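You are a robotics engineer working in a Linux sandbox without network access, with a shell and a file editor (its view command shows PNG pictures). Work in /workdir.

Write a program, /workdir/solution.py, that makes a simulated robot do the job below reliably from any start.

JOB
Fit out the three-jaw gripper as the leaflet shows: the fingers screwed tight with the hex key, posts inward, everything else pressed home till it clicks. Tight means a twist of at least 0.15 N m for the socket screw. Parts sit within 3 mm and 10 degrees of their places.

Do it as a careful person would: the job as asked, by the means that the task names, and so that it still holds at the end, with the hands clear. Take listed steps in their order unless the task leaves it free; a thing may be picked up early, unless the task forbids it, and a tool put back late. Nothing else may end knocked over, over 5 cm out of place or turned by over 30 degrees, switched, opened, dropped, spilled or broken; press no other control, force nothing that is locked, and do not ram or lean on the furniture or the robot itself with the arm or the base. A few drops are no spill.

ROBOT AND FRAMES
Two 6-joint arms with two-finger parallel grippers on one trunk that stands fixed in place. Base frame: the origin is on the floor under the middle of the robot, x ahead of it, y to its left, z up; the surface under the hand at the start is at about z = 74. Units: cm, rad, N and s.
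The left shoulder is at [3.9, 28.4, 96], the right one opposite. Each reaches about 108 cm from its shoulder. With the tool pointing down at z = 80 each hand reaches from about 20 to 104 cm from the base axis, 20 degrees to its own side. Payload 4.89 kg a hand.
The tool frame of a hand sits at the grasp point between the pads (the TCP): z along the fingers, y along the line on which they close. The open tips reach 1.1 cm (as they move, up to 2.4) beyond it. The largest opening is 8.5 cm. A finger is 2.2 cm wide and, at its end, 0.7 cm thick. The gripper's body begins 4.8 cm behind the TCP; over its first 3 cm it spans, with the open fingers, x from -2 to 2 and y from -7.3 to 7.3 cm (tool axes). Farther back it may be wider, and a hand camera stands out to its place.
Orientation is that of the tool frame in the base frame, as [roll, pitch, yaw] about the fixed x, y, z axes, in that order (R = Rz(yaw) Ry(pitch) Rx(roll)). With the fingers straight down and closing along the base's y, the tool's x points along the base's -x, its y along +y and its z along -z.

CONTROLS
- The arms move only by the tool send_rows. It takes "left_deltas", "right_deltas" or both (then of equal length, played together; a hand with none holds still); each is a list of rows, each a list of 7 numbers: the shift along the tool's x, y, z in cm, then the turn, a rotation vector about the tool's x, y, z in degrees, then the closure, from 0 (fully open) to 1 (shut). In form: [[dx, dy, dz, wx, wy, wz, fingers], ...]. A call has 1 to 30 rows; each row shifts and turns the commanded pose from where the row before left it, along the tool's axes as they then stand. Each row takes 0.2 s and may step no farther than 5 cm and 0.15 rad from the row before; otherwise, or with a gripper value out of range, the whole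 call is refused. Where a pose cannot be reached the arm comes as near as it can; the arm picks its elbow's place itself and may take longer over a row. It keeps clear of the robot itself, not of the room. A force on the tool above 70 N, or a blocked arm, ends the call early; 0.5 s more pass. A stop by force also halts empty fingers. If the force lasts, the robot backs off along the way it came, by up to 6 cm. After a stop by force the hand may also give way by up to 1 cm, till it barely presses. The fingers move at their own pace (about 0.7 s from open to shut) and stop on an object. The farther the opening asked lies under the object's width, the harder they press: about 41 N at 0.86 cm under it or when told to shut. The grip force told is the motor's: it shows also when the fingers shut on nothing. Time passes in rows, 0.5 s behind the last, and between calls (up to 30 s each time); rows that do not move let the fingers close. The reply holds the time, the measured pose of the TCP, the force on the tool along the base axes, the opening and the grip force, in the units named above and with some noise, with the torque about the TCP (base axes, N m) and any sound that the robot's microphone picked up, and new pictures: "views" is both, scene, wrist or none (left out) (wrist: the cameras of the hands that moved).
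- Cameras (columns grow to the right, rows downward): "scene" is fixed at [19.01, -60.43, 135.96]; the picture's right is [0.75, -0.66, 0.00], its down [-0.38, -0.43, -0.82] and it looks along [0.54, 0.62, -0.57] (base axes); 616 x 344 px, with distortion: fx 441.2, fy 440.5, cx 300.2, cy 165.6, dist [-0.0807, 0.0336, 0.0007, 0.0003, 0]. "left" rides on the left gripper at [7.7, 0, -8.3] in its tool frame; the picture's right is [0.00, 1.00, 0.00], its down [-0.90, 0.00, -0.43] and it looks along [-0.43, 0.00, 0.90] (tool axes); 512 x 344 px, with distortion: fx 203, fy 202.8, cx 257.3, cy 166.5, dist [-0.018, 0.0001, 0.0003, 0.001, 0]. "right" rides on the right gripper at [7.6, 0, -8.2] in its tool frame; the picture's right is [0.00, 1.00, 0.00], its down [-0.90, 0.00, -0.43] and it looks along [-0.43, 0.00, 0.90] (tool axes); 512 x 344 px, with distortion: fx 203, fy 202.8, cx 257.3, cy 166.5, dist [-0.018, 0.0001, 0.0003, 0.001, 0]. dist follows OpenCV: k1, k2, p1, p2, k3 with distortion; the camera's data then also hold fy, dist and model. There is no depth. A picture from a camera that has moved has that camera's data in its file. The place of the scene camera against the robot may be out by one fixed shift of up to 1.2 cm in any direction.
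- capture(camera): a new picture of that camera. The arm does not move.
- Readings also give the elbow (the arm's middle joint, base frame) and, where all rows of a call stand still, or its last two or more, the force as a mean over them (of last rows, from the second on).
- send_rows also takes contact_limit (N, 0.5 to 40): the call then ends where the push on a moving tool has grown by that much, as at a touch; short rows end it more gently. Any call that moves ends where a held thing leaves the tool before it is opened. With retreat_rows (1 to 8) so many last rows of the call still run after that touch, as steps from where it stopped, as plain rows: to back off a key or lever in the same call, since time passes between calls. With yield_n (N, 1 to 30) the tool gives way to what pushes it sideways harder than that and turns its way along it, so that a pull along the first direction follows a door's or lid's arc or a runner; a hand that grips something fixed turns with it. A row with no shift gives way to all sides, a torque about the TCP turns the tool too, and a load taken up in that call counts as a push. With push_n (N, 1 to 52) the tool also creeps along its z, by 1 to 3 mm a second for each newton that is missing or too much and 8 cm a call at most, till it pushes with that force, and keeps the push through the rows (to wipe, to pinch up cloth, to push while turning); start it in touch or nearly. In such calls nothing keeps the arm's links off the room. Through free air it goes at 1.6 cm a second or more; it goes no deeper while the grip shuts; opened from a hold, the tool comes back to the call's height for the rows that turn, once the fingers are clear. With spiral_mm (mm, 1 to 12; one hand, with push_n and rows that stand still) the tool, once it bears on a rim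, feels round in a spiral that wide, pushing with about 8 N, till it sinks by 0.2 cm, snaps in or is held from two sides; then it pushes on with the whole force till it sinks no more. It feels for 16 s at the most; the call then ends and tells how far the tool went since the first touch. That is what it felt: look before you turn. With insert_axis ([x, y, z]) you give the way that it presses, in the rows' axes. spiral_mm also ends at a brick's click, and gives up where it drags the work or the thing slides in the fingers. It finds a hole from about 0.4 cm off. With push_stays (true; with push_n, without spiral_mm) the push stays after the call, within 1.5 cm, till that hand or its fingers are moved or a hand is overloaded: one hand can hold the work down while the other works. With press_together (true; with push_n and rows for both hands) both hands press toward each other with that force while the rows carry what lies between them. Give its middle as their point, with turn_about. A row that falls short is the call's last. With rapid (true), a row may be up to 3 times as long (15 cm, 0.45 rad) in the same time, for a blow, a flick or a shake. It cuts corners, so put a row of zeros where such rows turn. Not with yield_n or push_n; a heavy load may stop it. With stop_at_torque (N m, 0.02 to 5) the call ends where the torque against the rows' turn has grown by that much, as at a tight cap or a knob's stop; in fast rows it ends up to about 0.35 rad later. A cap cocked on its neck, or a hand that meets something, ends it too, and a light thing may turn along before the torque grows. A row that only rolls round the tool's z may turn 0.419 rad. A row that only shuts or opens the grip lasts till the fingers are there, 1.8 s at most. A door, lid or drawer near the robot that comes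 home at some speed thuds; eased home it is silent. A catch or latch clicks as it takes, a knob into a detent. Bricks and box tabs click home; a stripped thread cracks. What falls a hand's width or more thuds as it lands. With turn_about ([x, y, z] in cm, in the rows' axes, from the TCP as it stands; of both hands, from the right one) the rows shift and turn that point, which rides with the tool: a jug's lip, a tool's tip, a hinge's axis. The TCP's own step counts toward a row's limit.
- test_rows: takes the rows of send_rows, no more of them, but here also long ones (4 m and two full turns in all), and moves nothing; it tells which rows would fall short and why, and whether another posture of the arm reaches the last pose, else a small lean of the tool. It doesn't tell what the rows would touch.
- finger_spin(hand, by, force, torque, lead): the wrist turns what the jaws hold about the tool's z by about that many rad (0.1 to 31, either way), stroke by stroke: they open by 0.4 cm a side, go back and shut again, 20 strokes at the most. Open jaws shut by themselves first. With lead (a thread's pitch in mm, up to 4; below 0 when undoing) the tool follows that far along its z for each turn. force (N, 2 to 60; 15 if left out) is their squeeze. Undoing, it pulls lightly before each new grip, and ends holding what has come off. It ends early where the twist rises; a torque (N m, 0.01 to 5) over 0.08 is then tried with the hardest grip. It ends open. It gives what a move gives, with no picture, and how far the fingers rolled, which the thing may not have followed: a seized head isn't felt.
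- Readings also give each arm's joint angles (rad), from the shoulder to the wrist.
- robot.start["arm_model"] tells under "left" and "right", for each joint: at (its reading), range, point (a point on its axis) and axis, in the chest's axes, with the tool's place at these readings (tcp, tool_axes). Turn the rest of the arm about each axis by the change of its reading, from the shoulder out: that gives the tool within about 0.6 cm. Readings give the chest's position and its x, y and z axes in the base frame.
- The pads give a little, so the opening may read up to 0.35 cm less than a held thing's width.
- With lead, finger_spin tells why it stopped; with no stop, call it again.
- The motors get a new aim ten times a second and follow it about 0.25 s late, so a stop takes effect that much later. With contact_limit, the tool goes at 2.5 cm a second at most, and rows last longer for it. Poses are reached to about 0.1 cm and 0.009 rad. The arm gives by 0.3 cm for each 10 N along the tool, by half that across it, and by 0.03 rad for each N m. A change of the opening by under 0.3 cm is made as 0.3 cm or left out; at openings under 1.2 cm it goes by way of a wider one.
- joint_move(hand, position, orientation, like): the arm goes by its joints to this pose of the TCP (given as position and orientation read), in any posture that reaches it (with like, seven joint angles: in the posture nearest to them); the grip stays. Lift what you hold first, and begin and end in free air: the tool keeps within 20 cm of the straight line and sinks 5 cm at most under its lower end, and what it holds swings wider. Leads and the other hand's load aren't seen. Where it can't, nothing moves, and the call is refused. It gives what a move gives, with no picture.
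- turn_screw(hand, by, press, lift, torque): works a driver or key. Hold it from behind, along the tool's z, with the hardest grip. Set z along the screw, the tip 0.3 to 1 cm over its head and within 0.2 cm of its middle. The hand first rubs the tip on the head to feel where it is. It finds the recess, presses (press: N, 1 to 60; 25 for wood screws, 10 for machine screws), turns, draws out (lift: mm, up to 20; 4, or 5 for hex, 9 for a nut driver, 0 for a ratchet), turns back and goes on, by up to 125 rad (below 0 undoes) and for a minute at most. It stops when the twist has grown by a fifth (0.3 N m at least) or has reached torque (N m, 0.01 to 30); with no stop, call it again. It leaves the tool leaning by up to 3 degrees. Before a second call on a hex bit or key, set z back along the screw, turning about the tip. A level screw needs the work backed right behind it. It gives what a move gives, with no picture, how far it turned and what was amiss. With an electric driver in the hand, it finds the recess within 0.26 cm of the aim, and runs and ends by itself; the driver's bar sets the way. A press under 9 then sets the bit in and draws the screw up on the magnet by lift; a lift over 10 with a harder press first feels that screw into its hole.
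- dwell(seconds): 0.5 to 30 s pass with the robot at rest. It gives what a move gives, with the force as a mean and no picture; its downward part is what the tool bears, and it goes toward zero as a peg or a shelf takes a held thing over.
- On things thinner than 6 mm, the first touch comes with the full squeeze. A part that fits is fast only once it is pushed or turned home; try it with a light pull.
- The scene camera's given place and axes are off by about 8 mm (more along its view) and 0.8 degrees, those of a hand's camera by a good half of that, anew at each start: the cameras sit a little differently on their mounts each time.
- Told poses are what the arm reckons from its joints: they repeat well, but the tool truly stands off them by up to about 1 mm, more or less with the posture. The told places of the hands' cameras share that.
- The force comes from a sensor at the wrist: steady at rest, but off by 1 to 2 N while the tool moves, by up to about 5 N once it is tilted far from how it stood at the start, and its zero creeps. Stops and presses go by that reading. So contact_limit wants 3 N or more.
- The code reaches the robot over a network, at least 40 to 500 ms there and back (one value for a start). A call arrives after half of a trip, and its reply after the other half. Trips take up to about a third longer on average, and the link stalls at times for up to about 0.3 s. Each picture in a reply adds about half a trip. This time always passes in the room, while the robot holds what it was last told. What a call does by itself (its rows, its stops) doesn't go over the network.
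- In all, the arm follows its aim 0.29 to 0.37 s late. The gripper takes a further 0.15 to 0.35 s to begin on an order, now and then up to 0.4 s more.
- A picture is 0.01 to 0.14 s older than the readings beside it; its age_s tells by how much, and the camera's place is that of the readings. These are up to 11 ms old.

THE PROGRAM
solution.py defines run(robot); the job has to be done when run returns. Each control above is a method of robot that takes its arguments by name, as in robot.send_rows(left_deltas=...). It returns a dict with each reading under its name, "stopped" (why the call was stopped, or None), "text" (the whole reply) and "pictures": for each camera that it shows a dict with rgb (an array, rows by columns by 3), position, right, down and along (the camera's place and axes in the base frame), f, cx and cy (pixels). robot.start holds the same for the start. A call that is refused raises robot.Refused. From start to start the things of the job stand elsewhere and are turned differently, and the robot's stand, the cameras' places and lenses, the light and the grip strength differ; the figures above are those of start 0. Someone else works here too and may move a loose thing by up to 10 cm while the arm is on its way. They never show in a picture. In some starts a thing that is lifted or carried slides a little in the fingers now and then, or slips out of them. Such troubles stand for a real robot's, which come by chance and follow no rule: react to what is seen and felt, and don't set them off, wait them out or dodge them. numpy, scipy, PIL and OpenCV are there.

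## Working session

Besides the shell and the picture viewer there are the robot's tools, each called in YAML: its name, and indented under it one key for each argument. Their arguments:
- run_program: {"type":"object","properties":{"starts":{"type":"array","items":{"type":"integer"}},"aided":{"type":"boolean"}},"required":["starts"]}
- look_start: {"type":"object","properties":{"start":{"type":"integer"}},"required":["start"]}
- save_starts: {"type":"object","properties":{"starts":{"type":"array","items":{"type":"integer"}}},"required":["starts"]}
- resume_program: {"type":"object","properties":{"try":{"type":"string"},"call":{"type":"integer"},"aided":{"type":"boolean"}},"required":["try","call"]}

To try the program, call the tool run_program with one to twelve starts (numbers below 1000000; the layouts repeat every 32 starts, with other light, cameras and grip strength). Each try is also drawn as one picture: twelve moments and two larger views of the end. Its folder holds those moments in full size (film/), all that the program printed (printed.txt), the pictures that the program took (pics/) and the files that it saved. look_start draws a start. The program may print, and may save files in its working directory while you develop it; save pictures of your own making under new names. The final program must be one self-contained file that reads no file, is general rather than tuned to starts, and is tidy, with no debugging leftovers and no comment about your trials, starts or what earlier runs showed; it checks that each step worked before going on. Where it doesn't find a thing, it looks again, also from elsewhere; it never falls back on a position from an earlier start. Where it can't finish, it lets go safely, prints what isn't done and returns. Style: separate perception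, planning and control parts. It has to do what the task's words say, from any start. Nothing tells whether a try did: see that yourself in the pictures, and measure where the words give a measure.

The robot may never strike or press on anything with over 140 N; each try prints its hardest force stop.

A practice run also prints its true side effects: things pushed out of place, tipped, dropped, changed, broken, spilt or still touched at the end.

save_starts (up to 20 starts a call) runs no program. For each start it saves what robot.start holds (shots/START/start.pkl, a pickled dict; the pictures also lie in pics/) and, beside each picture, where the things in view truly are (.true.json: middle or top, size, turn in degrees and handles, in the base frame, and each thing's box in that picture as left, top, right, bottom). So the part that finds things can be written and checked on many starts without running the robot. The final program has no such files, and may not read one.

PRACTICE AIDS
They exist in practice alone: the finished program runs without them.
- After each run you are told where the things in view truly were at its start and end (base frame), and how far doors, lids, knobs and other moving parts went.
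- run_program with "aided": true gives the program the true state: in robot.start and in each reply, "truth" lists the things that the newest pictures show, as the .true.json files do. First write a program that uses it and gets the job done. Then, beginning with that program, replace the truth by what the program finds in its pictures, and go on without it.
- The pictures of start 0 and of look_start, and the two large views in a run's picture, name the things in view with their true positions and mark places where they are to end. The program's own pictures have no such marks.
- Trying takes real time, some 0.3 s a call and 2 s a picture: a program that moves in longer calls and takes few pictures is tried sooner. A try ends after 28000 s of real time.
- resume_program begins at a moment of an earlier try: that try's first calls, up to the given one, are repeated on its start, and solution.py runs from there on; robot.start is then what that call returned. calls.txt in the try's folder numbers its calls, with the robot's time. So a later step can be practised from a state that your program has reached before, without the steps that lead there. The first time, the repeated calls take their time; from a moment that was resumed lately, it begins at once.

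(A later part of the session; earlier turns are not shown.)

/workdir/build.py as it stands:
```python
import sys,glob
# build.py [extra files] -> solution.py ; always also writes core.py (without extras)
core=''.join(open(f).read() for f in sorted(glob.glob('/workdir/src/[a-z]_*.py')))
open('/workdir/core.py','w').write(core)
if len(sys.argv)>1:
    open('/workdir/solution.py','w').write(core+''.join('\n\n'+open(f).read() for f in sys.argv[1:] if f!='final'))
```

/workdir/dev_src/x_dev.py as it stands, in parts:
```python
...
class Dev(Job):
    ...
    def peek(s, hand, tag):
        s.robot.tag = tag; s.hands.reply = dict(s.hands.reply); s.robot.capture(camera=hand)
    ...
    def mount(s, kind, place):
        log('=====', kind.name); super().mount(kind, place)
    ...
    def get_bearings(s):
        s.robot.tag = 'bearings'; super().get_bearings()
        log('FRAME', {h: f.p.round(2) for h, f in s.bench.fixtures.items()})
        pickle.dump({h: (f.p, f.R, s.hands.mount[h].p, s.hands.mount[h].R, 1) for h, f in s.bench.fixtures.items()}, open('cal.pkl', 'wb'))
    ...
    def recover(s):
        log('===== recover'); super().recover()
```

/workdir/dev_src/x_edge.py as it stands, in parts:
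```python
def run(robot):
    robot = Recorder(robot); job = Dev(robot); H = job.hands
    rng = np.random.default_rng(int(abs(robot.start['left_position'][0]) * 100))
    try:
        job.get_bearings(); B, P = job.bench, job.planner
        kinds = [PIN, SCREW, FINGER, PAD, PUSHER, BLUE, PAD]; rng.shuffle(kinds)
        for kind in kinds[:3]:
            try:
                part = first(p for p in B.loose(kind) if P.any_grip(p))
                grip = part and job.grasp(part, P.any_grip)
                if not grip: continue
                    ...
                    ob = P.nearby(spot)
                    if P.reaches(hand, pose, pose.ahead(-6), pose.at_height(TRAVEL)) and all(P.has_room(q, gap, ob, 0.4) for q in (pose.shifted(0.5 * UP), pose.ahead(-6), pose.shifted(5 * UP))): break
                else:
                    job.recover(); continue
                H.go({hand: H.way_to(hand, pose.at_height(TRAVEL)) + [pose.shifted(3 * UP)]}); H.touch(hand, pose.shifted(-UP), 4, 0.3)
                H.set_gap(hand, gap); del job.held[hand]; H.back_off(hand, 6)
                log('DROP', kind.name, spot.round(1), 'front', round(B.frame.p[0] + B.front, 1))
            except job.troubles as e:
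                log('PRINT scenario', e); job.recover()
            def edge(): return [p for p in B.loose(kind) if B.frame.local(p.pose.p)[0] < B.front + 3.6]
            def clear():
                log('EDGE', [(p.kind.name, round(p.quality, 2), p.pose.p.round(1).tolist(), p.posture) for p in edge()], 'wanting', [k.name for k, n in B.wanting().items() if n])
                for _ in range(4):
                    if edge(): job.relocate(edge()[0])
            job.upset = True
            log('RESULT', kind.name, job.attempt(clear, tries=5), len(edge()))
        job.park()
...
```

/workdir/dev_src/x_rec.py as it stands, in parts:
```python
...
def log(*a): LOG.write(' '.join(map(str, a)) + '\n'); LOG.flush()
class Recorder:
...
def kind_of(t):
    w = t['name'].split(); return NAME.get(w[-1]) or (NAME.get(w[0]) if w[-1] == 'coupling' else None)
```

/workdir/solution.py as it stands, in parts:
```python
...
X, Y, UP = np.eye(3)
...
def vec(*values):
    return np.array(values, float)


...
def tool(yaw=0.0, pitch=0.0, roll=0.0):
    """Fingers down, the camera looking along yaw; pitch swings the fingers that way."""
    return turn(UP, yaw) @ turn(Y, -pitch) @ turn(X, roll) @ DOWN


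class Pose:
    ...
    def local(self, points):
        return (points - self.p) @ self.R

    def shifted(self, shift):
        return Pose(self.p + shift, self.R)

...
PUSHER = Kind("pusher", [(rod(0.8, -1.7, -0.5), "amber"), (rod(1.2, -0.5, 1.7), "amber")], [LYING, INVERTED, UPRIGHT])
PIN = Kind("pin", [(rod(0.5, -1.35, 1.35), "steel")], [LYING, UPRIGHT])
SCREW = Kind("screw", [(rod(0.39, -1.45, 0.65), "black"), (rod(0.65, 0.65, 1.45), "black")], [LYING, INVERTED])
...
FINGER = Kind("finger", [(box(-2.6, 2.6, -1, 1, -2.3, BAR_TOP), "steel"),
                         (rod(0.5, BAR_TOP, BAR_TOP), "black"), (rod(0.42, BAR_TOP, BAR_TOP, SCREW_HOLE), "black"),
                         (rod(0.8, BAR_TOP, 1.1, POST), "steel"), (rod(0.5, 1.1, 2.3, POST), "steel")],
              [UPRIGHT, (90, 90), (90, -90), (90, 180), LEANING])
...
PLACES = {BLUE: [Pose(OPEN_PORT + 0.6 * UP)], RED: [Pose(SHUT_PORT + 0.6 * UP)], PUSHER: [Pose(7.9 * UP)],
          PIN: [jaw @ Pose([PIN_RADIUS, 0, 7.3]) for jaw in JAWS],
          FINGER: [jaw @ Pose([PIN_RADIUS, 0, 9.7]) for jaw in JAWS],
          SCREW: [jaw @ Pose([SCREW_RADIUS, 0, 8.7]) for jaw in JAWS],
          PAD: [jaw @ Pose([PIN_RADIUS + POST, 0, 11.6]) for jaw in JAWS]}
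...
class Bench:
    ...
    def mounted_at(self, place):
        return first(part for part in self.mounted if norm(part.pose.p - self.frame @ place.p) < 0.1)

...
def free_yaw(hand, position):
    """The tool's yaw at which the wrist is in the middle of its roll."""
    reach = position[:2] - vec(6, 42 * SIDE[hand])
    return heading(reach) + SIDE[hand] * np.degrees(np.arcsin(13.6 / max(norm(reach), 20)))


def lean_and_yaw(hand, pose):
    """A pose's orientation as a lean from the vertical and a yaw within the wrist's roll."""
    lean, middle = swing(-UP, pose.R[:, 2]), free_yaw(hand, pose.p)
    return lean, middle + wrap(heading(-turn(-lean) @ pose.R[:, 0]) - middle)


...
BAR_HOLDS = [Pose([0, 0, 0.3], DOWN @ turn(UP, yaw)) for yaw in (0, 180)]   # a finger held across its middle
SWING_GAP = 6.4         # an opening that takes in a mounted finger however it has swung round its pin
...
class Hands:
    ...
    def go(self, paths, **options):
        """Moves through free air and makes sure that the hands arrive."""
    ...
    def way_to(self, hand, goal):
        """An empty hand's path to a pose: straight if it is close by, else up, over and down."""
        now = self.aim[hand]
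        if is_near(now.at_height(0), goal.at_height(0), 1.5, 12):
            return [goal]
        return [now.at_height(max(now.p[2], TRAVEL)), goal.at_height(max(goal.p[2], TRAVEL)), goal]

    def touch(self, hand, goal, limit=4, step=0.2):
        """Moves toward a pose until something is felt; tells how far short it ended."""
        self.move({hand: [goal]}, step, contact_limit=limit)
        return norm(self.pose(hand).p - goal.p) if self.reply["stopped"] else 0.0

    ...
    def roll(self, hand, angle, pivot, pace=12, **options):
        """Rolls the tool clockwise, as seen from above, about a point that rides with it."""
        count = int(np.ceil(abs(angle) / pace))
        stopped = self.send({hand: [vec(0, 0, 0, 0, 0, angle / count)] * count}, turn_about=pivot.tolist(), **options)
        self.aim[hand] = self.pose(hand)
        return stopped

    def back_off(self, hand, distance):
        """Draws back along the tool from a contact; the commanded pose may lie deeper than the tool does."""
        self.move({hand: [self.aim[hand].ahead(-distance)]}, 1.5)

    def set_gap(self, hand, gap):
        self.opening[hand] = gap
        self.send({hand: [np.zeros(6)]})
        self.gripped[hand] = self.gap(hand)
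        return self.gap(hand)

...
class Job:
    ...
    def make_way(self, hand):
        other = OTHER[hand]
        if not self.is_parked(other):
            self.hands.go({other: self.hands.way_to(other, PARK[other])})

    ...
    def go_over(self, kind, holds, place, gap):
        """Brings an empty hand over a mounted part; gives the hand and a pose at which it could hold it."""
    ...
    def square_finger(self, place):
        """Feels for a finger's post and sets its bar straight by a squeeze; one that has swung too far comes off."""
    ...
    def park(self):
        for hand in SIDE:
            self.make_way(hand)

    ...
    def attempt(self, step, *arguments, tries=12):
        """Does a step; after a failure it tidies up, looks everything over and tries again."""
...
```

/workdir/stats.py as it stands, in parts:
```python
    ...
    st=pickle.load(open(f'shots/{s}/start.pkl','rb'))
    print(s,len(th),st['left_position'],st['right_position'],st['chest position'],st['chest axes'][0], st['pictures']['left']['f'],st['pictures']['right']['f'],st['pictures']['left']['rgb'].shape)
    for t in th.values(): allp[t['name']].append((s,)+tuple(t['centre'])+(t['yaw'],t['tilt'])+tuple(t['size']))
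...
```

```bash
cd /workdir && export OMP_NUM_THREADS=1 OPENBLAS_NUM_THREADS=1 && grep -n "def find_key_tip" -A32 src/b_see.py; grep -n "class Bench" -A110 src/b_see.py; (time python3 t_plan.py $(seq 0 31)) 2>&1 | cut -c1-260
```

```text
667:def find_key_tip(view, length):
668-    """The tip of the held key in the tool frame, given how far it reaches; None if it does not show.
669-
670-    Against the bare table the shaft is a dark stub beyond the handle."""
671-    xs, ys = np.arange(-1.5, 2.2, 0.02), np.arange(-1.6, 1.6, 0.02)
672-    red = sample(view.rgb[..., 0], view.project(view.tool @ grid(xs, ys, length).reshape(len(xs), len(ys), 3)))
673-    dark = np.clip(1 - red / np.median(red[xs > 1.5]), 0, 1)
674-    depth = ndimage.gaussian_filter(dark, 3)[:, np.abs(ys) < 0.8].max(1)
675-    if depth.max() < 0.45:
676-        return None
677-    end = np.flatnonzero(depth > depth.max() / 2)[-1]
678-    across = np.maximum(dark[max(end - 25, 0):end - 5].mean(0) - 0.25, 0)
679-    return vec(xs[end] - 0.2, np.average(ys, weights=across + 1e-6), length)
278:class Bench:
279-    """What stands fast: the fixture, the table's edges, the leaflet, and what has been mounted so far."""
280-
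281-    def __init__(self, fixtures, views):
282-        self.fixtures = fixtures
283-        self.frame = Pose(np.mean([f.p for f in fixtures.values()], axis=0), fixtures["left"].R)
284-        self.mounted, self.parts = [], []
285-        self.key = None             # the key as it last stood in its holder
286-        self.disturbed = False      # whether parts may have fallen into other postures
287-        self.aloft = False          # whether the top of the gripper's body stands in for the table
288-        bare, paper = [], []
289-        for view in views:
290-            colour, free = view.colour(1.0), ~view.own_hand() & ~view.cover(placed(FIXTURE, self.frame))
291-            near = norm(self.frame.local(view.ground()) / vec(20, 45, 1)) < 1
292-            light, warmth, green = np.moveaxis(colour - table_colour(colour, free & near), -1, 0)
293-            bare.append(np.where(free, (np.abs(warmth) < 0.14) & (np.abs(green) < 0.05), np.nan))
294-            paper.append(np.where(free, (warmth < -0.15) & (light > 0.25), np.nan))
295-        self.front = -self.table_end(views, bare, -X, 15, np.arange(-35, 36, 2.0))
296-        self.back = self.table_end(views, bare, X, 10, np.r_[32:46:1.0, -46:-32:1.0], share=0.6)
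297-        self.left = self.table_end(views, bare, Y, 35, np.arange(-10, 16, 1.0))
298-        self.right = -self.table_end(views, bare, -Y, 35, np.arange(-15, 11, 1.0))
299-        self.leaflet = self.find_leaflet(views, paper)
300-
301-    def table_end(self, views, bare, way, start, across, share=0.5):
302-        """How far the bare table goes from the hub in one direction."""
303-        steps = np.arange(start, 80, 0.5)
304-        points = steps[:, None, None] * way + across[:, None] * np.cross(UP, way)
305-        seen = plan_view(views, bare, self.frame @ points)[0].mean(1)
306-        return steps[np.argmax(ndimage.maximum_filter1d(seen, 5, origin=-2) < share)]
307-
308-    def find_leaflet(self, views, paper):
309-        """The leaflet as a leaning slab on a foot, placed by the white rim along its lower edge."""
310-        def contrast(poses, inside, outside):
311-            points = np.array([pose @ np.vstack([inside, outside]) for pose in poses])
312-            seen = plan_view(views, paper, self.frame @ points)[0]
313-            return poses[np.argmax(seen[:, :len(inside)].mean(1) - seen[:, len(inside):].mean(1))]
314-
315-        along = np.arange(-15, 16, 1.5)
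316-        edge = contrast([Pose([x, 0, 0], turn(UP, yaw)) for x in np.arange(9, 30, 0.25) for yaw in range(-16, 17)],
317-                        grid([0.3, 0.7], along), grid([-0.3, -1], along))
318-        edge = contrast([edge @ Pose([0, y, 0]) for y in np.arange(-12, 12.1, 0.5)],
319-                        grid([0.3, 0.7], [-20.5, -19, -17, 17, 19, 20.5]),
320-                        grid([0.3, 0.7], [-25, -23, -22, 22, 23, 25]))
321-        slab = box(0, 33, -21.5, 21.5, -0.8, 0.3).placed(Pose(R=turn(Y, -55)))
322-        return placed([slab, box(-0.2, 20, -22, 22, 0, 0.6)], self.frame @ edge)
323-
324-    def upper_level(self):
325-        bench = copy(self)
326-        bench.aloft = True
327-        return bench
328-
329-    def level_of(self, part):
330-        return self.upper_level() if part.aloft else self
331-
332-    def floor(self, points):
333-        """The height of what a part would lie on: the table, the base plate or a tray, or aloft the body's top."""
334-        local = self.frame.local(points) * vec(1, 1, 0)
335-        height = np.full(local.shape[:-1], PORT_TOP * self.aloft)
336-        for solid in (BODY, *CROWN) if self.aloft else (PLATE, *TRAYS):
337-            middle = solid.pose.p[2]
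338-            height[solid.distance(local + middle * UP) < 0] = middle + solid.half[2]
339-        return TABLE + height
340-
341-    def loose(self, kind):
342-        """The loose parts of a kind, the plainest first."""
343-        return sorted((part for part in self.parts if part.kind is kind), key=lambda part: -part.quality)
344-
345-    def mounted_at(self, place):
346-        return first(part for part in self.mounted if norm(part.pose.p - self.frame @ place.p) < 0.1)
347-
348-    def wanting(self):
349-        """How many of each kind are neither mounted nor seen beyond doubt."""
350-        known = [part.kind for part in self.mounted + [part for part in self.parts if part.certain]]
351-        return {LOOSE_KEY: int(KEY not in known and LOOSE_KEY not in known),
352-                **{kind: len(places) - known.count(kind) for kind, places in PLACES.items()}}
353-
354-    def near_fixture(self, point, margin=2.0):
355-        return clearance(FIXTURE, self.frame.local(point)) < margin
356-
357-    def room(self):
358-        """The table, the wall at its left, the stores behind, the leaflet, and the robot's stand."""
359-        return [*placed([box(self.front, 80, self.right, self.left, -10, 0),
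360-                         box(-90, 80, self.left + 1.5, self.left + 20, -10, 150),
361-                         box(self.back, 80, self.right, self.left, 0, 13),
362-                         box(self.back + 13, 80, self.right, self.left, 0, 60)], self.frame),
363-                *self.leaflet, PEDESTAL]
364-
365-    def obstacles(self, but=None):
366-        things = [part for part in self.mounted + self.parts if part is not but]
367-        return [*self.room(), *placed(FIXTURE, self.frame), self.key.solids[-1], *(s for t in things for s in t.solids)]
368-
369-
370-def smooth_over(image, weight, sigma):
371-    """A blur that draws only on the weighted pixels."""
372-    size = image.shape[1::-1]
373-    stack = cv2.resize(np.dstack([image * weight[..., None], weight]).astype(np.float32), None,
374-                       fx=0.25, fy=0.25, interpolation=cv2.INTER_AREA)
375-    stack = cv2.GaussianBlur(stack, (0, 0), sigma / 4) + 0.01 * cv2.GaussianBlur(stack, (0, 0), sigma)
376-    stack = cv2.resize(stack, size)
377-    return stack[..., :-1] / (stack[..., -1:] + 1e-6)
378-
379-
380-def ramp(value, none, full):
381-    return np.clip((value - none) / (full - none), 0, 1)
382-
383-
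384-OVERHANG = 1.5          # how far beyond the table's front edge a part's coloured end is looked for
385-
386-
387-class Look:
388-    """A view turned into maps of how much each pixel looks like each material, NaN where it cannot tell."""
0 [72. -3.] 4s h[ 4.  5. 11. 15.] meet [-11, 14, 5] [-15, -8, 4] early pin@[-7.8  7.4] lean0 w2.7+1.6 | early pin@[-14.4   0.3] lean0 w1.0+3.1
1 [62. -3.] 3s h[ 4.  7. 11. 15.] meet [-15, 8, 5] [-15, 8, 4] blu@[-4 11] reloc l lean0 w1.6+2.2 | scr@[ 9 25] reloc l lean0 w1.3+1.5
2 [48.  2.] 4s h[ 5.  7. 11. 15.] meet [-11, 11, 6] [-12, -9, 7] early pus@[-12.2   5.7] lean0 w3.4+1.6 | early pin@[ 9.4 -4.3] lean0 w1.0+3.1 | early scr@[4.2 9. ] lean0 w1.3+0.5
3 [58.  2.] 3s h[ 4.  6. 10. 14.] meet [-10, 11, 6] [-16, -1, 5] fin@[ -6 -12] reloc r lean36 w2.0+1.6
4 [52. -3.] 4s h[ 4.  6. 10. 14.] meet [-11, 14, 5] [-15, 8, 4] early pin@[7.1 6.4] lean0 w1.0+2.2 | pin@[-21  32] reloc l lean12 w1.0+1.6
5 [62.  7.] 2s h[ 4.  7. 10. 14.] meet [-14, -10, 5] [-10, -16, 5] scr@[15 24] reloc l lean1 w2.9+1.7
6 [52.  2.] 6s h[ 4.  7. 10. 15.] meet [-10, -7, 7] [-15, -7, 4] early scr@[-0.1  7.9] lean12 w2.9+1.7 | early scr@[-8.4 -6.5] lean1 w2.9+1.2
7 [48.  2.] 3s h[ 4.  8. 10. 14.] meet [-10, 11, 6] [-10, -15, 7] early pin@[-2.3  8.5] lean14 w1.0+1.7
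8 [58. -3.] 3s h[ 4.  6. 10. 15.] meet [-10, 14, 5] [-15, 8, 4] early pin@[ 4.2 -9. ] lean8 w1.0+1.7 | pin@[15 29] reloc l lean0 w2.7+1.6 | pad@[-10 -22] reloc r lean0 w1.8+1.6
9 [48. -3.] 3s h[ 5.  8. 11. 15.] meet [-11, -10, 6] [-12, 14, 6] early scr@[-8.9 -6.8] lean0 w1.3+1.5 | red@[ 8 19] reloc l lean0 w3.6+1.6
10 [52.  2.] 4s h[ 4.  6. 10. 15.] meet [-10, 11, 6] [-15, -7, 4] early scr@[3.5 8.7] lean16 w1.3+1.4
11 [48. -3.] 3s h[ 4.  7. 10. 14.] meet [-13, 10, 6] [-12, 8, 8] scr@[13 -2] reloc r lean0 w1.3+2.0
12 [62. -3.] 7s h[ 4.  6. 11. 14.] meet [-11, 14, 5] [-15, -8, 4] early red@[-1.5 10.2] lean0 w3.6+1.6 | early scr@[ 6.7 -3.1] lean14 w1.3+1.9 | scr@[10 -5] reloc r lean0 w1.3+1.5
13 [48. -3.] 4s h[ 4.  7. 11. 15.] meet [-11, 14, 5] [-12, 8, 8] early red@[-1.6 10.5] lean0 w3.6+1.6 | early scr@[-13.7   6.7] lean0 w1.3+2.0 | pin@[ 9 25] reloc l lean0 w1.0+1.6
14 [58. -3.] 6s h[ 4.  7. 10. 15.] meet [-11, 14, 5] [-15, -8, 4] scr@[11  2] reloc r lean12 w1.3+2.1 | pad@[ 19 -25] reloc r lean24 w1.8+1.6
15 [52.  2.] 6s h[ 4.  6. 11. 14.] meet [-15, 7, 5] [-14, -13, 4] early scr@[2.4 7.4] lean15 w2.9+1.8 | pin@[-21  30] reloc l lean12 w1.0+2.2
16 [52.  2.] 6s h[ 4.  5. 10. 15.] meet [-15, 7, 5] [-15, -9, 5] early scr@[ 7.7 -2.5] lean14 w1.3+1.2 | red@[-6 26] reloc l lean0 w1.6+2.2 | fin@[-20 -29] reloc r lean12 w2.0+1.6 | fin@[ -5 -17] reloc r lean36 w2.0+1.6
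17 [68.  2.] 5s h[ 5.  8. 11. 14.] meet [-14, -13, 5] [-15, -7, 4] early pus@[9.  2.5] lean0 w2.4+1.0 | early red@[-3.9 10.3] lean0 w3.6+1.6 | scr@[ -6 -13] reloc r lean1 w2.9+1.7
18 [78. 12.] 4s h[ 4.  7. 10. 14.] meet [-15, -11, 5] [-15, -13, 4] pus@[ 9 -1] reloc l lean0 w2.4+1.6 | pin@[ 8 12] reloc l lean0 w1.0+1.6 | fin@[  7 -30] reloc r lean0 w2.0+1.6 | scr@[7 6] reloc l lean0 w0.8+1.6 | scr@[11  5] reloc l lean0 w1.3+1.5
19 [52. -3.] 6s h[ 4.  6. 10. 15.] meet [-11, 14, 5] [-15, 8, 4] early red@[2.  8.8] lean12 w1.6+2.7 | pin@[-4 20] reloc l lean0 w1.0+2.8 | scr@[-6 12] reloc l lean1 w2.9+1.7
20 [52.  2.] 5s h[ 4.  6. 10. 15.] meet [-10, 11, 6] [-15, -7, 4] early pin@[ 1.3 -8.6] lean24 w1.0+2.9 | early scr@[ 9.4 -2.4] lean0 w1.3+1.1 | fin@[-15  -3] reloc r lean8 w2.0+1.7
21 [52.  2.] 6s h[ 4.  7. 11. 15.] meet [-15, 9, 5] [-15, -7, 4] early scr@[ 1.3 -8.2] lean24 w0.8+1.0 | blu@[-21  -3] reloc r lean0 w1.6+2.2
22 [48.  2.] 3s h[ 5.  8. 11. 15.] meet [-10, 11, 6] [-12, -9, 7] early pin@[ 9.6 -1.3] lean0 w1.0+1.6 | pin@[-16  27] reloc l lean12 w1.0+1.6
23 [58.  2.] 3s h[ 5.  7. 10. 15.] meet [-14, -13, 5] [-15, 7, 4] early pin@[-14.7   2.6] lean0 w2.7+1.6
24 [72. -3.] 3s h[ 4.  6. 10. 14.] meet [-14, 12, 5] [-15, 8, 5] pin@[-6 12] reloc l lean0 w1.0+2.5
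25 [52. -3.] 4s h[ 5.  8. 11. 16.] meet [-11, 10, 6] [-15, 8, 4] early scr@[-0.7 10.4] lean0 w1.3+1.5 | scr@[17 26] reloc l lean1 w2.9+1.7 | pad@[-21 -26] reloc r lean12 w1.8+1.6
26 [62. -3.] 4s h[ 4.  6. 10. 15.] meet [-10, 14, 5] [-15, 8, 4] early pin@[ 0.4 11. ] lean0 w2.7+1.6 | fin@[10  5] reloc l lean0 w5.2+1.6 | scr@[19 31] reloc l lean0 w1.3+2.1
27 [52. -3.] 5s h[ 4.  7. 10. 16.] meet [-11, 14, 5] [-15, 8, 4] early pin@[ 4.8 -8.6] lean8 w1.0+1.7 | early pin@[-14.7   6.1] lean0 w2.7+1.6 | early pad@[10.3  0.6] lean0 w1.8+1.6 | scr@[ 8 29] reloc l lean1 w2.9+1.7
28 [48. -3.] 5s h[ 4.  6. 10. 15.] meet [-11, 14, 5] [-10, 16, 6] early pus@[ 1.8 10.1] lean0 w2.4+2.9 | fin@[ -2 -14] reloc r lean8 w2.0+1.7 | scr@[10 -5] reloc r lean0 w1.3+1.5 | scr@[-23  19] BADWAY6
29 [48.  2.] 5s h[ 5.  9. 11. 15.] meet [-11, 11, 6] [-12, 7, 8] early scr@[2.3 7.5] lean14 w2.9+1.6 | red@[-6 28] reloc l lean0 w3.6+1.6 | fin@[-13 -32] reloc r lean0 w2.0+1.6
30 [52. -3.] 5s h[ 4.  8. 11. 15.] meet [-10, 14, 5] [-15, 8, 4] early pin@[8.7 0.1] lean24 w1.0+1.0 | pin@[11  8] reloc l lean0 w1.0+1.6 | fin@[-20 -32] reloc r lean12 w2.0+1.6
31 [52. -3.] 2s h[ 4.  6. 10. 15.] meet [-10, -10, 6] [-15, 8, 4] scr@[ 5 11] reloc l lean0 w1.3+1.5

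real	1m9.704s
user	2m12.948s
sys	0m2.523s
```

```bash
cd /workdir && cat > dev_src/x_sq.py <<'E'
def run(robot):
    robot = Recorder(robot); job = Dev(robot); H = job.hands
    rng = np.random.default_rng(int(abs(robot.start['left_position'][0]) * 100) + int(abs(robot.start['right_position'][1]) * 100))
    try:
        job.get_bearings(); B, P = job.bench, job.planner
        job.attempt(job.clear_round_fixture, tries=3)
        for kind in (PUSHER, PIN, FINGER):
            for place in PLACES[kind]: job.attempt(job.mount, kind, place)
        def report(tag):
            job.make_way('left'); H.go({'left': H.way_to('left', Pose([*B.frame.p[:2], 93], tool(0)))}); job.peek('left', tag)
            log('FINGERS', tag, [(np.round(B.frame.local(vec(*t['centre'])), 1).tolist(), t['yaw'], t['tilt']) for t in robot.truth if kind_of(t) is FINGER])
        def inject(place, angle):
            hand, pose = job.go_over(FINGER, BAR_HOLDS, place, SWING_GAP)
            if abs(lean_and_yaw(hand, pose)[1] - free_yaw(hand, pose.p) - angle) > 150: angle = -angle
            H.set_gap(hand, 3.2); H.go({hand: [pose.shifted(5 * UP)]}); H.touch(hand, pose, 4, 0.35); H.set_gap(hand, 0)
            stopped = H.roll(hand, angle, np.zeros(3), pace=6, stop_at_torque=0.3)
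            log('INJECT', PLACES[FINGER].index(place), angle, stopped)
            H.set_gap(hand, 3.0); H.back_off(hand, 6)
        def square_all():
            for f in PLACES[FINGER]:
                if not B.mounted_at(f): job.mount(FINGER, f)
            for f in PLACES[FINGER]:
                log('SQUARE', PLACES[FINGER].index(f)); job.square_finger(f)
        report('mounted')
        for round_, angles in enumerate(([8, 15, 22, 30, 38], [45, 60, 75, 90, 110, 140, 175])):
            for i in rng.permutation(3)[:3 - round_]:
                try: inject(PLACES[FINGER][i], rng.choice(angles) * rng.choice([-1, 1]))
                except job.troubles as e: log('PRINT scenario', e); job.recover()
            report(f'injected {round_}')
            log('RESULT', job.attempt(square_all, tries=6) if round_ == 0 else job.attempt(job.mount_screw, PLACES[SCREW][0], tries=7))
            report(f'squared {round_}')
        job.attempt(job.tighten, PLACES[SCREW][0], tries=3); job.attempt(job.put_key_back, tries=3)
        job.park()
    except Exception:
        log(traceback.format_exc())
E
cp solution.py /tmp/final_prev.py; python3 build.py dev_src/x_rec.py dev_src/x_dev.py dev_src/x_sq.py
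```

```text
(no output)
```

run_program:
  starts: [0,3,5,18,26,23,31,9]
  aided: true

```text
start 0: the program ran to its end; ended at 1682 s after 713 calls; force stops 0; side effects: none; picture: runs/040_start0/film.png
truly, at the start (base frame, cm): gripper finger middle [73.0, -39.4, 76.3], turned 14.0 degrees; gripper finger middle [73.0, -16.1, 76.3], turned -17.0 degrees; gripper finger middle [58.5, -26.1, 76.3], turned 130.0 degrees; brass pusher middle [66.4, -23.1, 75.2], turned -150.0 degrees; blue air coupling middle [84.1, 9.4, 74.8], turned -94.0 degrees; red air coupling middle [57.0, 10.0, 74.8], turned 86.0 degrees; dowel pin middle [64.7, 4.4, 75.3], turned -147.0 degrees; dowel pin middle [58.1, -2.7, 74.5], turned -54.0 degrees; dowel pin middle [83.5, 28.6, 74.5], turned -64.0 degrees; socket screw middle [78.3, 29.7, 74.5], turned 176.0 degrees; socket screw middle [82.6, 19.6, 74.5], turned 158.0 degrees; socket screw middle [56.8, -11.7, 74.5], turned -162.0 degrees; orange finger pad middle [69.7, 7.3, 74.9], turned 59.0 degrees; orange finger pad middle [68.6, -34.6, 74.9], turned 163.0 degrees; orange finger pad middle [81.2, -14.3, 74.9], turned -61.0 degrees; tee-handle hex key middle [75.4, -26.2, 79.5], turned -25.0 degrees
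truly, at the end (base frame, cm): gripper finger middle [77.0, -3.0, 83.7], turned 0.0 degrees; gripper finger middle [70.2, -6.9, 83.7], turned -120.0 degrees; gripper finger middle [70.3, 0.9, 83.7], turned 120.0 degrees; brass pusher middle [72.5, -3.0, 81.9], turned -121.0 degrees; blue air coupling middle [84.1, 9.4, 74.8], turned -94.0 degrees; red air coupling middle [57.0, 10.0, 74.8], turned 86.0 degrees; dowel pin middle [70.2, -6.9, 81.4], turned 139.0 degrees; dowel pin middle [70.3, 0.9, 81.3], turned -116.0 degrees; socket screw middle [78.3, 29.7, 74.5], turned 176.0 degrees; socket screw middle [78.6, -3.0, 81.9], turned 101.0 degrees; socket screw middle [56.8, -11.7, 74.5], turned -162.0 degrees; orange finger pad middle [69.7, 7.3, 74.9], turned 59.0 degrees; orange finger pad middle [68.6, -34.6, 74.9], turned 163.0 degrees; orange finger pad middle [81.2, -14.3, 74.9], turned -61.0 degrees; coupling holder middle [63.0, 20.8, 74.6], turned -90.0 degrees; tee-handle hex key middle [75.3, -26.2, 79.5], turned -24.0 degrees

start 3: the program ran to its end; ended at 1820 s after 718 calls; force stops 0; side effects: none; picture: runs/040_start3/film.png
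truly, at the start (base frame, cm): gripper finger middle [65.9, -11.6, 76.3], turned -114.0 degrees; gripper finger middle [41.8, 2.2, 76.3], turned 41.0 degrees; gripper finger middle [51.8, -10.2, 76.3], turned -29.0 degrees; brass pusher middle [51.2, -19.1, 75.2], turned 131.0 degrees; blue air coupling middle [68.0, 35.5, 74.8], turned 173.0 degrees; red air coupling middle [56.4, 34.5, 74.8], turned 26.0 degrees; dowel pin middle [34.9, 6.8, 74.5], turned -88.0 degrees; dowel pin middle [67.1, 27.5, 74.5], turned -50.0 degrees; dowel pin middle [63.0, 37.2, 74.5], turned -160.0 degrees; socket screw middle [36.8, 20.5, 74.5], turned 94.0 degrees; socket screw middle [43.2, 15.5, 74.5], turned 137.0 degrees; socket screw middle [40.2, 24.9, 74.5], turned -5.0 degrees; orange finger pad middle [68.3, 8.7, 74.9], turned -150.0 degrees; orange finger pad middle [37.7, 11.6, 74.9], turned 9.0 degrees; orange finger pad middle [40.3, -15.2, 74.9], turned 26.0 degrees; screw holder middle [59.0, 23.5, 74.8], turned -90.0 degrees
truly, at the end (base frame, cm): gripper finger middle [62.0, 2.0, 83.7], turned 0.0 degrees; gripper finger middle [55.3, 5.9, 83.7], turned 120.0 degrees; gripper finger middle [55.3, -1.9, 83.7], turned -120.0 degrees; brass pusher middle [57.5, 2.0, 81.9], turned -116.0 degrees; blue air coupling middle [68.0, 35.5, 74.8], turned 173.0 degrees; red air coupling middle [56.4, 34.5, 74.8], turned 26.0 degrees; dowel pin middle [55.3, -1.9, 81.3], turned -89.0 degrees; dowel pin middle [55.3, 5.9, 81.3], turned -132.0 degrees; socket screw middle [63.6, 2.0, 81.9], turned 86.0 degrees; orange finger pad middle [68.3, 8.7, 74.9], turned -150.0 degrees; orange finger pad middle [37.7, 11.6, 74.9], turned 9.0 degrees; orange finger pad middle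 [40.3, -15.2, 74.9], turned 26.0 degrees; tee-handle hex key middle [54.2, -37.5, 79.5], turned 34.0 degrees; key holder middle [54.2, -37.5, 76.2], turned -56.0 degrees; coupling holder middle [48.0, 25.8, 74.6], turned -90.0 degrees; screw holder middle [59.0, 23.5, 74.8], turned -90.0 degrees

start 5: the program ran to its end; ended at 2069 s after 814 calls; force stops 0; side effects: none; picture: runs/040_start5/film.png
truly, at the start (base frame, cm): gripper finger middle [63.0, -32.2, 76.3], turned 31.0 degrees; gripper finger middle [49.6, -16.6, 76.3], turned 167.0 degrees; gripper finger middle [62.3, -8.2, 76.3], turned 104.0 degrees; brass pusher middle [44.6, 11.4, 75.2], turned -68.0 degrees; blue air coupling middle [55.5, 22.4, 74.8], turned 37.0 degrees; red air coupling middle [80.2, 37.7, 74.8], turned -65.0 degrees; dowel pin middle [70.9, 26.8, 74.5], turned 51.0 degrees; dowel pin middle [71.9, -10.0, 74.5], turned -173.0 degrees; dowel pin middle [40.6, 35.6, 74.5], turned 94.0 degrees; socket screw middle [77.2, 31.1, 74.5], turned -126.0 degrees; socket screw middle [47.1, -6.5, 74.5], turned 157.0 degrees; socket screw middle [44.6, 4.7, 74.5], turned -93.0 degrees; orange finger pad middle [57.2, -8.8, 74.9], turned 139.0 degrees; orange finger pad middle [52.4, -9.9, 74.9], turned 14.0 degrees; orange finger pad middle [70.3, -6.2, 74.9], turned -125.0 degrees; tee-handle hex key middle [50.9, -29.9, 79.5], turned 28.0 degrees
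truly, at the end (base frame, cm): gripper finger middle [60.2, 3.2, 83.7], turned -121.0 degrees; gripper finger middle [67.0, 7.0, 83.7], turned -2.0 degrees; gripper finger middle [60.3, 10.9, 83.7], turned 120.0 degrees; brass pusher middle [62.5, 7.0, 81.9], turned 120.0 degrees; blue air coupling middle [55.5, 22.4, 74.8], turned 37.0 degrees; red air coupling middle [80.2, 37.7, 74.8], turned -65.0 degrees; dowel pin middle [60.3, 10.9, 81.3], turned 129.0 degrees; dowel pin middle [60.2, 3.1, 81.3], turned 91.0 degrees; socket screw middle [77.2, 31.1, 74.5], turned -126.0 degrees; socket screw middle [47.1, -6.5, 74.5], turned 157.0 degrees; socket screw middle [68.6, 7.0, 81.9], turned 84.0 degrees; orange finger pad middle [57.2, -8.8, 74.9], turned 139.0 degrees; orange finger pad middle [52.4, -9.9, 74.9], turned 14.0 degrees; orange finger pad middle [70.3, -6.2, 74.9], turned -125.0 degrees; tee-handle hex key middle [50.8, -30.0, 79.5], turned 28.0 degrees; coupling holder middle [53.0, 30.8, 74.6], turned -90.0 degrees

start 18: the program ran to its end; ended at 1735 s after 708 calls; force stops 0; side effects: none; picture: runs/040_start18/film.png
truly, at the start (base frame, cm): gripper finger middle [79.9, -0.9, 76.3], turned 24.0 degrees; gripper finger middle [84.8, -18.2, 76.3], turned -47.0 degrees; gripper finger middle [72.2, -2.1, 76.3], turned 161.0 degrees; brass pusher middle [86.9, 11.2, 75.2], turned -32.0 degrees; blue air coupling middle [90.6, 38.9, 74.8], turned -152.0 degrees; red air coupling middle [68.4, 50.2, 74.8], turned 49.0 degrees; dowel pin middle [61.5, 3.0, 74.5], turned 68.0 degrees; dowel pin middle [86.0, 24.2, 74.5], turned 98.0 degrees; dowel pin middle [70.8, 23.0, 74.5], turned -54.0 degrees; socket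 screw middle [84.7, 18.0, 75.1], turned 77.0 degrees; socket screw middle [88.7, 17.4, 74.5], turned 158.0 degrees; socket screw middle [57.5, 28.4, 74.5], turned -154.0 degrees; orange finger pad middle [57.7, -15.2, 74.9], turned 108.0 degrees; orange finger pad middle [63.6, 9.1, 74.9], turned -180.0 degrees; orange finger pad middle [71.9, -9.8, 74.9], turned -28.0 degrees; tee-handle hex key middle [62.6, -22.2, 79.5], turned -4.0 degrees
truly, at the end (base frame, cm): gripper finger middle [82.0, 12.0, 83.7], turned 0.0 degrees; gripper finger middle [75.3, 8.2, 83.7], turned -120.0 degrees; gripper finger middle [75.3, 15.9, 83.7], turned 120.0 degrees; brass pusher middle [77.5, 12.0, 81.9], turned -94.0 degrees; blue air coupling middle [90.6, 38.9, 74.8], turned -152.0 degrees; red air coupling middle [68.4, 50.2, 74.8], turned 49.0 degrees; dowel pin middle [75.3, 8.1, 81.3], turned -86.0 degrees; socket screw middle [83.6, 12.0, 81.9], turned -160.0 degrees; socket screw middle [88.7, 17.4, 74.5], turned 158.0 degrees; socket screw middle [57.5, 28.4, 74.5], turned -154.0 degrees; orange finger pad middle [57.7, -15.2, 74.9], turned 108.0 degrees; orange finger pad middle [63.6, 9.1, 74.9], turned -180.0 degrees; orange finger pad middle [71.9, -9.8, 74.9], turned -28.0 degrees; coupling holder middle [68.0, 35.8, 74.6], turned -90.0 degrees; tee-handle hex key middle [62.6, -22.1, 79.5], turned -3.0 degrees; key holder middle [62.6, -22.2, 76.2], turned -94.0 degrees

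start 26: the program ran to its end; ended at 1490 s after 588 calls; force stops 0; side effects: none; picture: runs/040_start26/film.png
truly, at the start (base frame, cm): gripper finger middle [52.7, -27.7, 76.3], turned 176.0 degrees; gripper finger middle [72.8, 1.7, 76.3], turned -95.0 degrees; gripper finger middle [42.3, -1.4, 76.3], turned -137.0 degrees; brass pusher middle [72.6, 24.4, 75.2], turned 44.0 degrees; blue air coupling middle [56.3, 9.0, 74.8], turned 153.0 degrees; red air coupling middle [59.8, 35.0, 74.8], turned -161.0 degrees; dowel pin middle [49.5, 9.3, 74.5], turned -100.0 degrees; dowel pin middle [71.7, 16.9, 74.5], turned 133.0 degrees; dowel pin middle [62.9, 8.0, 74.5], turned -21.0 degrees; socket screw middle [42.4, 12.1, 74.5], turned 151.0 degrees; socket screw middle [81.7, 27.6, 74.5], turned 134.0 degrees; socket screw middle [46.7, 32.2, 74.5], turned 133.0 degrees; orange finger pad middle [65.6, -21.5, 74.9], turned -104.0 degrees; orange finger pad middle [62.5, -17.3, 74.9], turned 149.0 degrees; orange finger pad middle [79.5, -31.6, 74.9], turned -2.0 degrees; tee-handle hex key middle [67.5, -41.9, 79.5], turned 5.0 degrees
truly, at the end (base frame, cm): gripper finger middle [60.2, 0.9, 83.7], turned 120.0 degrees; gripper finger middle [60.2, -6.9, 83.7], turned -120.0 degrees; gripper finger middle [67.0, -3.0, 83.7], turned 0.0 degrees; brass pusher middle [62.5, -3.0, 81.9], turned 121.0 degrees; blue air coupling middle [56.3, 9.0, 74.8], turned 153.0 degrees; red air coupling middle [59.8, 35.0, 74.8], turned -161.0 degrees; dowel pin middle [60.2, 0.9, 81.3], turned -42.0 degrees; dowel pin middle [60.2, -6.9, 81.4], turned -153.0 degrees; socket screw middle [68.6, -3.0, 81.9], turned 107.0 degrees; socket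 screw middle [81.7, 27.6, 74.5], turned 134.0 degrees; orange finger pad middle [65.6, -21.5, 74.9], turned -104.0 degrees; orange finger pad middle [62.5, -17.3, 74.9], turned 149.0 degrees; orange finger pad middle [79.5, -31.6, 74.9], turned -2.0 degrees; tee-handle hex key middle [67.5, -42.0, 79.5], turned 5.0 degrees; coupling holder middle [53.0, 20.8, 74.6], turned -90.0 degrees; key holder middle [67.5, -41.9, 76.2], turned -85.0 degrees

start 23: the program ran to its end; ended at 1531 s after 650 calls; force stops 0; side effects: none; picture: runs/040_start23/film.png
truly, at the start (base frame, cm): gripper finger middle [72.0, -36.0, 76.3], turned -69.0 degrees; gripper finger middle [71.4, -24.7, 76.3], turned -141.0 degrees; gripper finger middle [51.2, -20.7, 76.3], turned 134.0 degrees; brass pusher middle [66.7, 17.1, 75.2], turned -178.0 degrees; blue air coupling middle [37.4, 13.4, 74.8], turned 21.0 degrees; red air coupling middle [51.4, 34.7, 74.8], turned -134.0 degrees; dowel pin middle [55.9, 34.0, 74.5], turned 121.0 degrees; dowel pin middle [66.6, 11.1, 74.5], turned -75.0 degrees; dowel pin middle [42.8, 4.6, 74.5], turned 100.0 degrees; socket screw middle [68.4, 27.2, 74.5], turned 174.0 degrees; socket screw middle [62.1, 36.1, 74.5], turned 154.0 degrees; socket screw middle [35.0, 26.9, 74.5], turned -109.0 degrees; orange finger pad middle [48.4, 16.4, 74.9], turned -143.0 degrees; orange finger pad middle [58.6, -16.0, 74.9], turned -82.0 degrees; orange finger pad middle [63.4, -9.8, 74.9], turned -163.0 degrees; tee-handle hex key middle [56.7, -29.8, 79.5], turned 17.0 degrees
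truly, at the end (base frame, cm): gripper finger middle [62.0, 2.0, 83.7], turned 0.0 degrees; gripper finger middle [55.3, 5.9, 83.7], turned 120.0 degrees; gripper finger middle [55.3, -1.9, 83.7], turned -120.0 degrees; brass pusher middle [57.5, 2.0, 81.9], turned 129.0 degrees; blue air coupling middle [37.4, 13.4, 74.8], turned 21.0 degrees; red air coupling middle [51.4, 34.7, 74.8], turned -134.0 degrees; dowel pin middle [55.3, -1.9, 81.3], turned 122.0 degrees; dowel pin middle [55.3, 5.9, 81.3], turned 31.0 degrees; socket screw middle [63.6, 2.0, 81.9], turned 73.0 degrees; socket screw middle [62.1, 36.1, 74.5], turned 154.0 degrees; socket screw middle [35.0, 26.9, 74.5], turned -109.0 degrees; orange finger pad middle [48.4, 16.4, 74.9], turned -143.0 degrees; orange finger pad middle [58.6, -16.0, 74.9], turned -82.0 degrees; orange finger pad middle [63.4, -9.8, 74.9], turned -163.0 degrees; tee-handle hex key middle [56.6, -29.8, 79.5], turned 17.0 degrees; coupling holder middle [48.0, 25.8, 74.6], turned -90.0 degrees

start 31: the program ran to its end; ended at 1482 s after 575 calls; force stops 0; side effects: none; picture: runs/040_start31/film.png
truly, at the start (base frame, cm): gripper finger middle [52.0, -18.6, 76.3], turned 143.0 degrees; gripper finger middle [61.7, -30.1, 76.3], turned 125.0 degrees; gripper finger middle [56.1, -40.1, 76.3], turned 133.0 degrees; brass pusher middle [64.6, 31.2, 75.2], turned -170.0 degrees; blue air coupling middle [38.0, -9.5, 74.8], turned -102.0 degrees; red air coupling middle [53.2, 35.1, 74.8], turned -50.0 degrees; dowel pin middle [47.3, 30.2, 74.5], turned 145.0 degrees; dowel pin middle [40.2, 9.9, 74.5], turned 80.0 degrees; dowel pin middle [37.3, 16.6, 74.5], turned 44.0 degrees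; socket screw middle [61.7, 23.8, 74.5], turned -170.0 degrees; socket screw middle [57.6, 7.7, 74.5], turned -125.0 degrees; socket screw middle [42.0, 28.1, 74.5], turned -174.0 degrees; orange finger pad middle [57.3, -17.7, 74.9], turned 3.0 degrees; orange finger pad middle [33.7, -0.9, 74.9], turned -66.0 degrees; orange finger pad middle [46.6, -20.1, 74.9], turned -92.0 degrees; coupling holder middle [43.0, 20.8, 74.6], turned -90.0 degrees
truly, at the end (base frame, cm): gripper finger middle [50.2, 0.9, 83.7], turned 120.0 degrees; gripper finger middle [56.9, -3.0, 83.7], turned -3.0 degrees; gripper finger middle [50.3, -6.9, 83.7], turned -120.0 degrees; brass pusher middle [52.5, -3.0, 81.9], turned 121.0 degrees; blue air coupling middle [38.0, -9.5, 74.8], turned -102.0 degrees; red air coupling middle [53.2, 35.1, 74.8], turned -50.0 degrees; dowel pin middle [57.0, -3.0, 81.3], turned 119.0 degrees; dowel pin middle [50.2, 0.9, 81.4], turned 127.0 degrees; dowel pin middle [50.3, -6.9, 81.3], turned 144.0 degrees; socket screw middle [58.6, -3.0, 81.9], turned 104.0 degrees; socket screw middle [57.6, 7.7, 74.5], turned -125.0 degrees; socket screw middle [42.0, 28.1, 74.5], turned -174.0 degrees; orange finger pad middle [57.3, -17.7, 74.9], turned 3.0 degrees; orange finger pad middle [35.0, -2.4, 74.9], turned -63.0 degrees; orange finger pad middle [46.6, -20.1, 74.9], turned -92.0 degrees; tee-handle hex key middle [44.8, -41.1, 79.5], turned -40.0 degrees

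start 9: the program ran to its end; ended at 2162 s after 795 calls; force stops 0; side effects: none; picture: runs/040_start9/film.png
truly, at the start (base frame, cm): gripper finger middle [46.8, -29.1, 76.3], turned -93.0 degrees; gripper finger middle [56.6, -38.2, 76.3], turned 24.0 degrees; gripper finger middle [43.6, -22.0, 76.3], turned 160.0 degrees; brass pusher middle [32.6, -13.8, 75.2], turned 133.0 degrees; blue air coupling middle [39.8, -15.0, 74.8], turned 33.0 degrees; red air coupling middle [56.0, 15.9, 74.8], turned -97.0 degrees; dowel pin middle [30.4, 10.8, 74.5], turned 92.0 degrees; dowel pin middle [57.5, 32.9, 74.5], turned -9.0 degrees; dowel pin middle [48.7, -14.1, 74.5], turned 94.0 degrees; socket screw middle [62.1, 27.1, 74.5], turned 123.0 degrees; socket screw middle [53.7, -16.5, 74.5], turned 110.0 degrees; socket screw middle [38.6, -9.8, 75.3], turned 59.0 degrees; orange finger pad middle [31.1, -19.0, 74.9], turned 161.0 degrees; orange finger pad middle [57.2, -10.6, 74.9], turned -104.0 degrees; orange finger pad middle [46.8, -15.8, 74.9], turned 13.0 degrees; tee-handle hex key middle [38.5, -37.7, 79.5], turned -4.0 degrees
truly, at the end (base frame, cm): gripper finger middle [32.5, 10.4, 76.3], turned -134.0 degrees; gripper finger middle [52.0, -3.0, 83.7], turned 0.0 degrees; gripper finger middle [45.2, -6.9, 83.7], turned -119.0 degrees; brass pusher middle [47.5, -3.0, 81.9], turned -120.0 degrees; blue air coupling middle [39.8, -15.0, 74.8], turned 33.0 degrees; red air coupling middle [56.0, 15.9, 74.8], turned -97.0 degrees; dowel pin middle [45.2, 0.9, 81.3], turned 114.0 degrees; dowel pin middle [52.0, -3.0, 81.4], turned 129.0 degrees; dowel pin middle [45.2, -6.9, 81.4], turned -103.0 degrees; socket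 screw middle [62.1, 27.1, 74.5], turned 123.0 degrees; socket screw middle [53.7, -16.5, 74.5], turned 110.0 degrees; socket screw middle [35.8, -27.0, 74.5], turned 16.0 degrees; orange finger pad middle [31.1, -19.0, 74.9], turned 161.0 degrees; orange finger pad middle [57.2, -10.6, 74.9], turned -104.0 degrees; orange finger pad middle [46.8, -15.8, 74.9], turned 13.0 degrees; tee-handle hex key middle [38.4, -37.7, 79.5], turned -3.0 degrees
```

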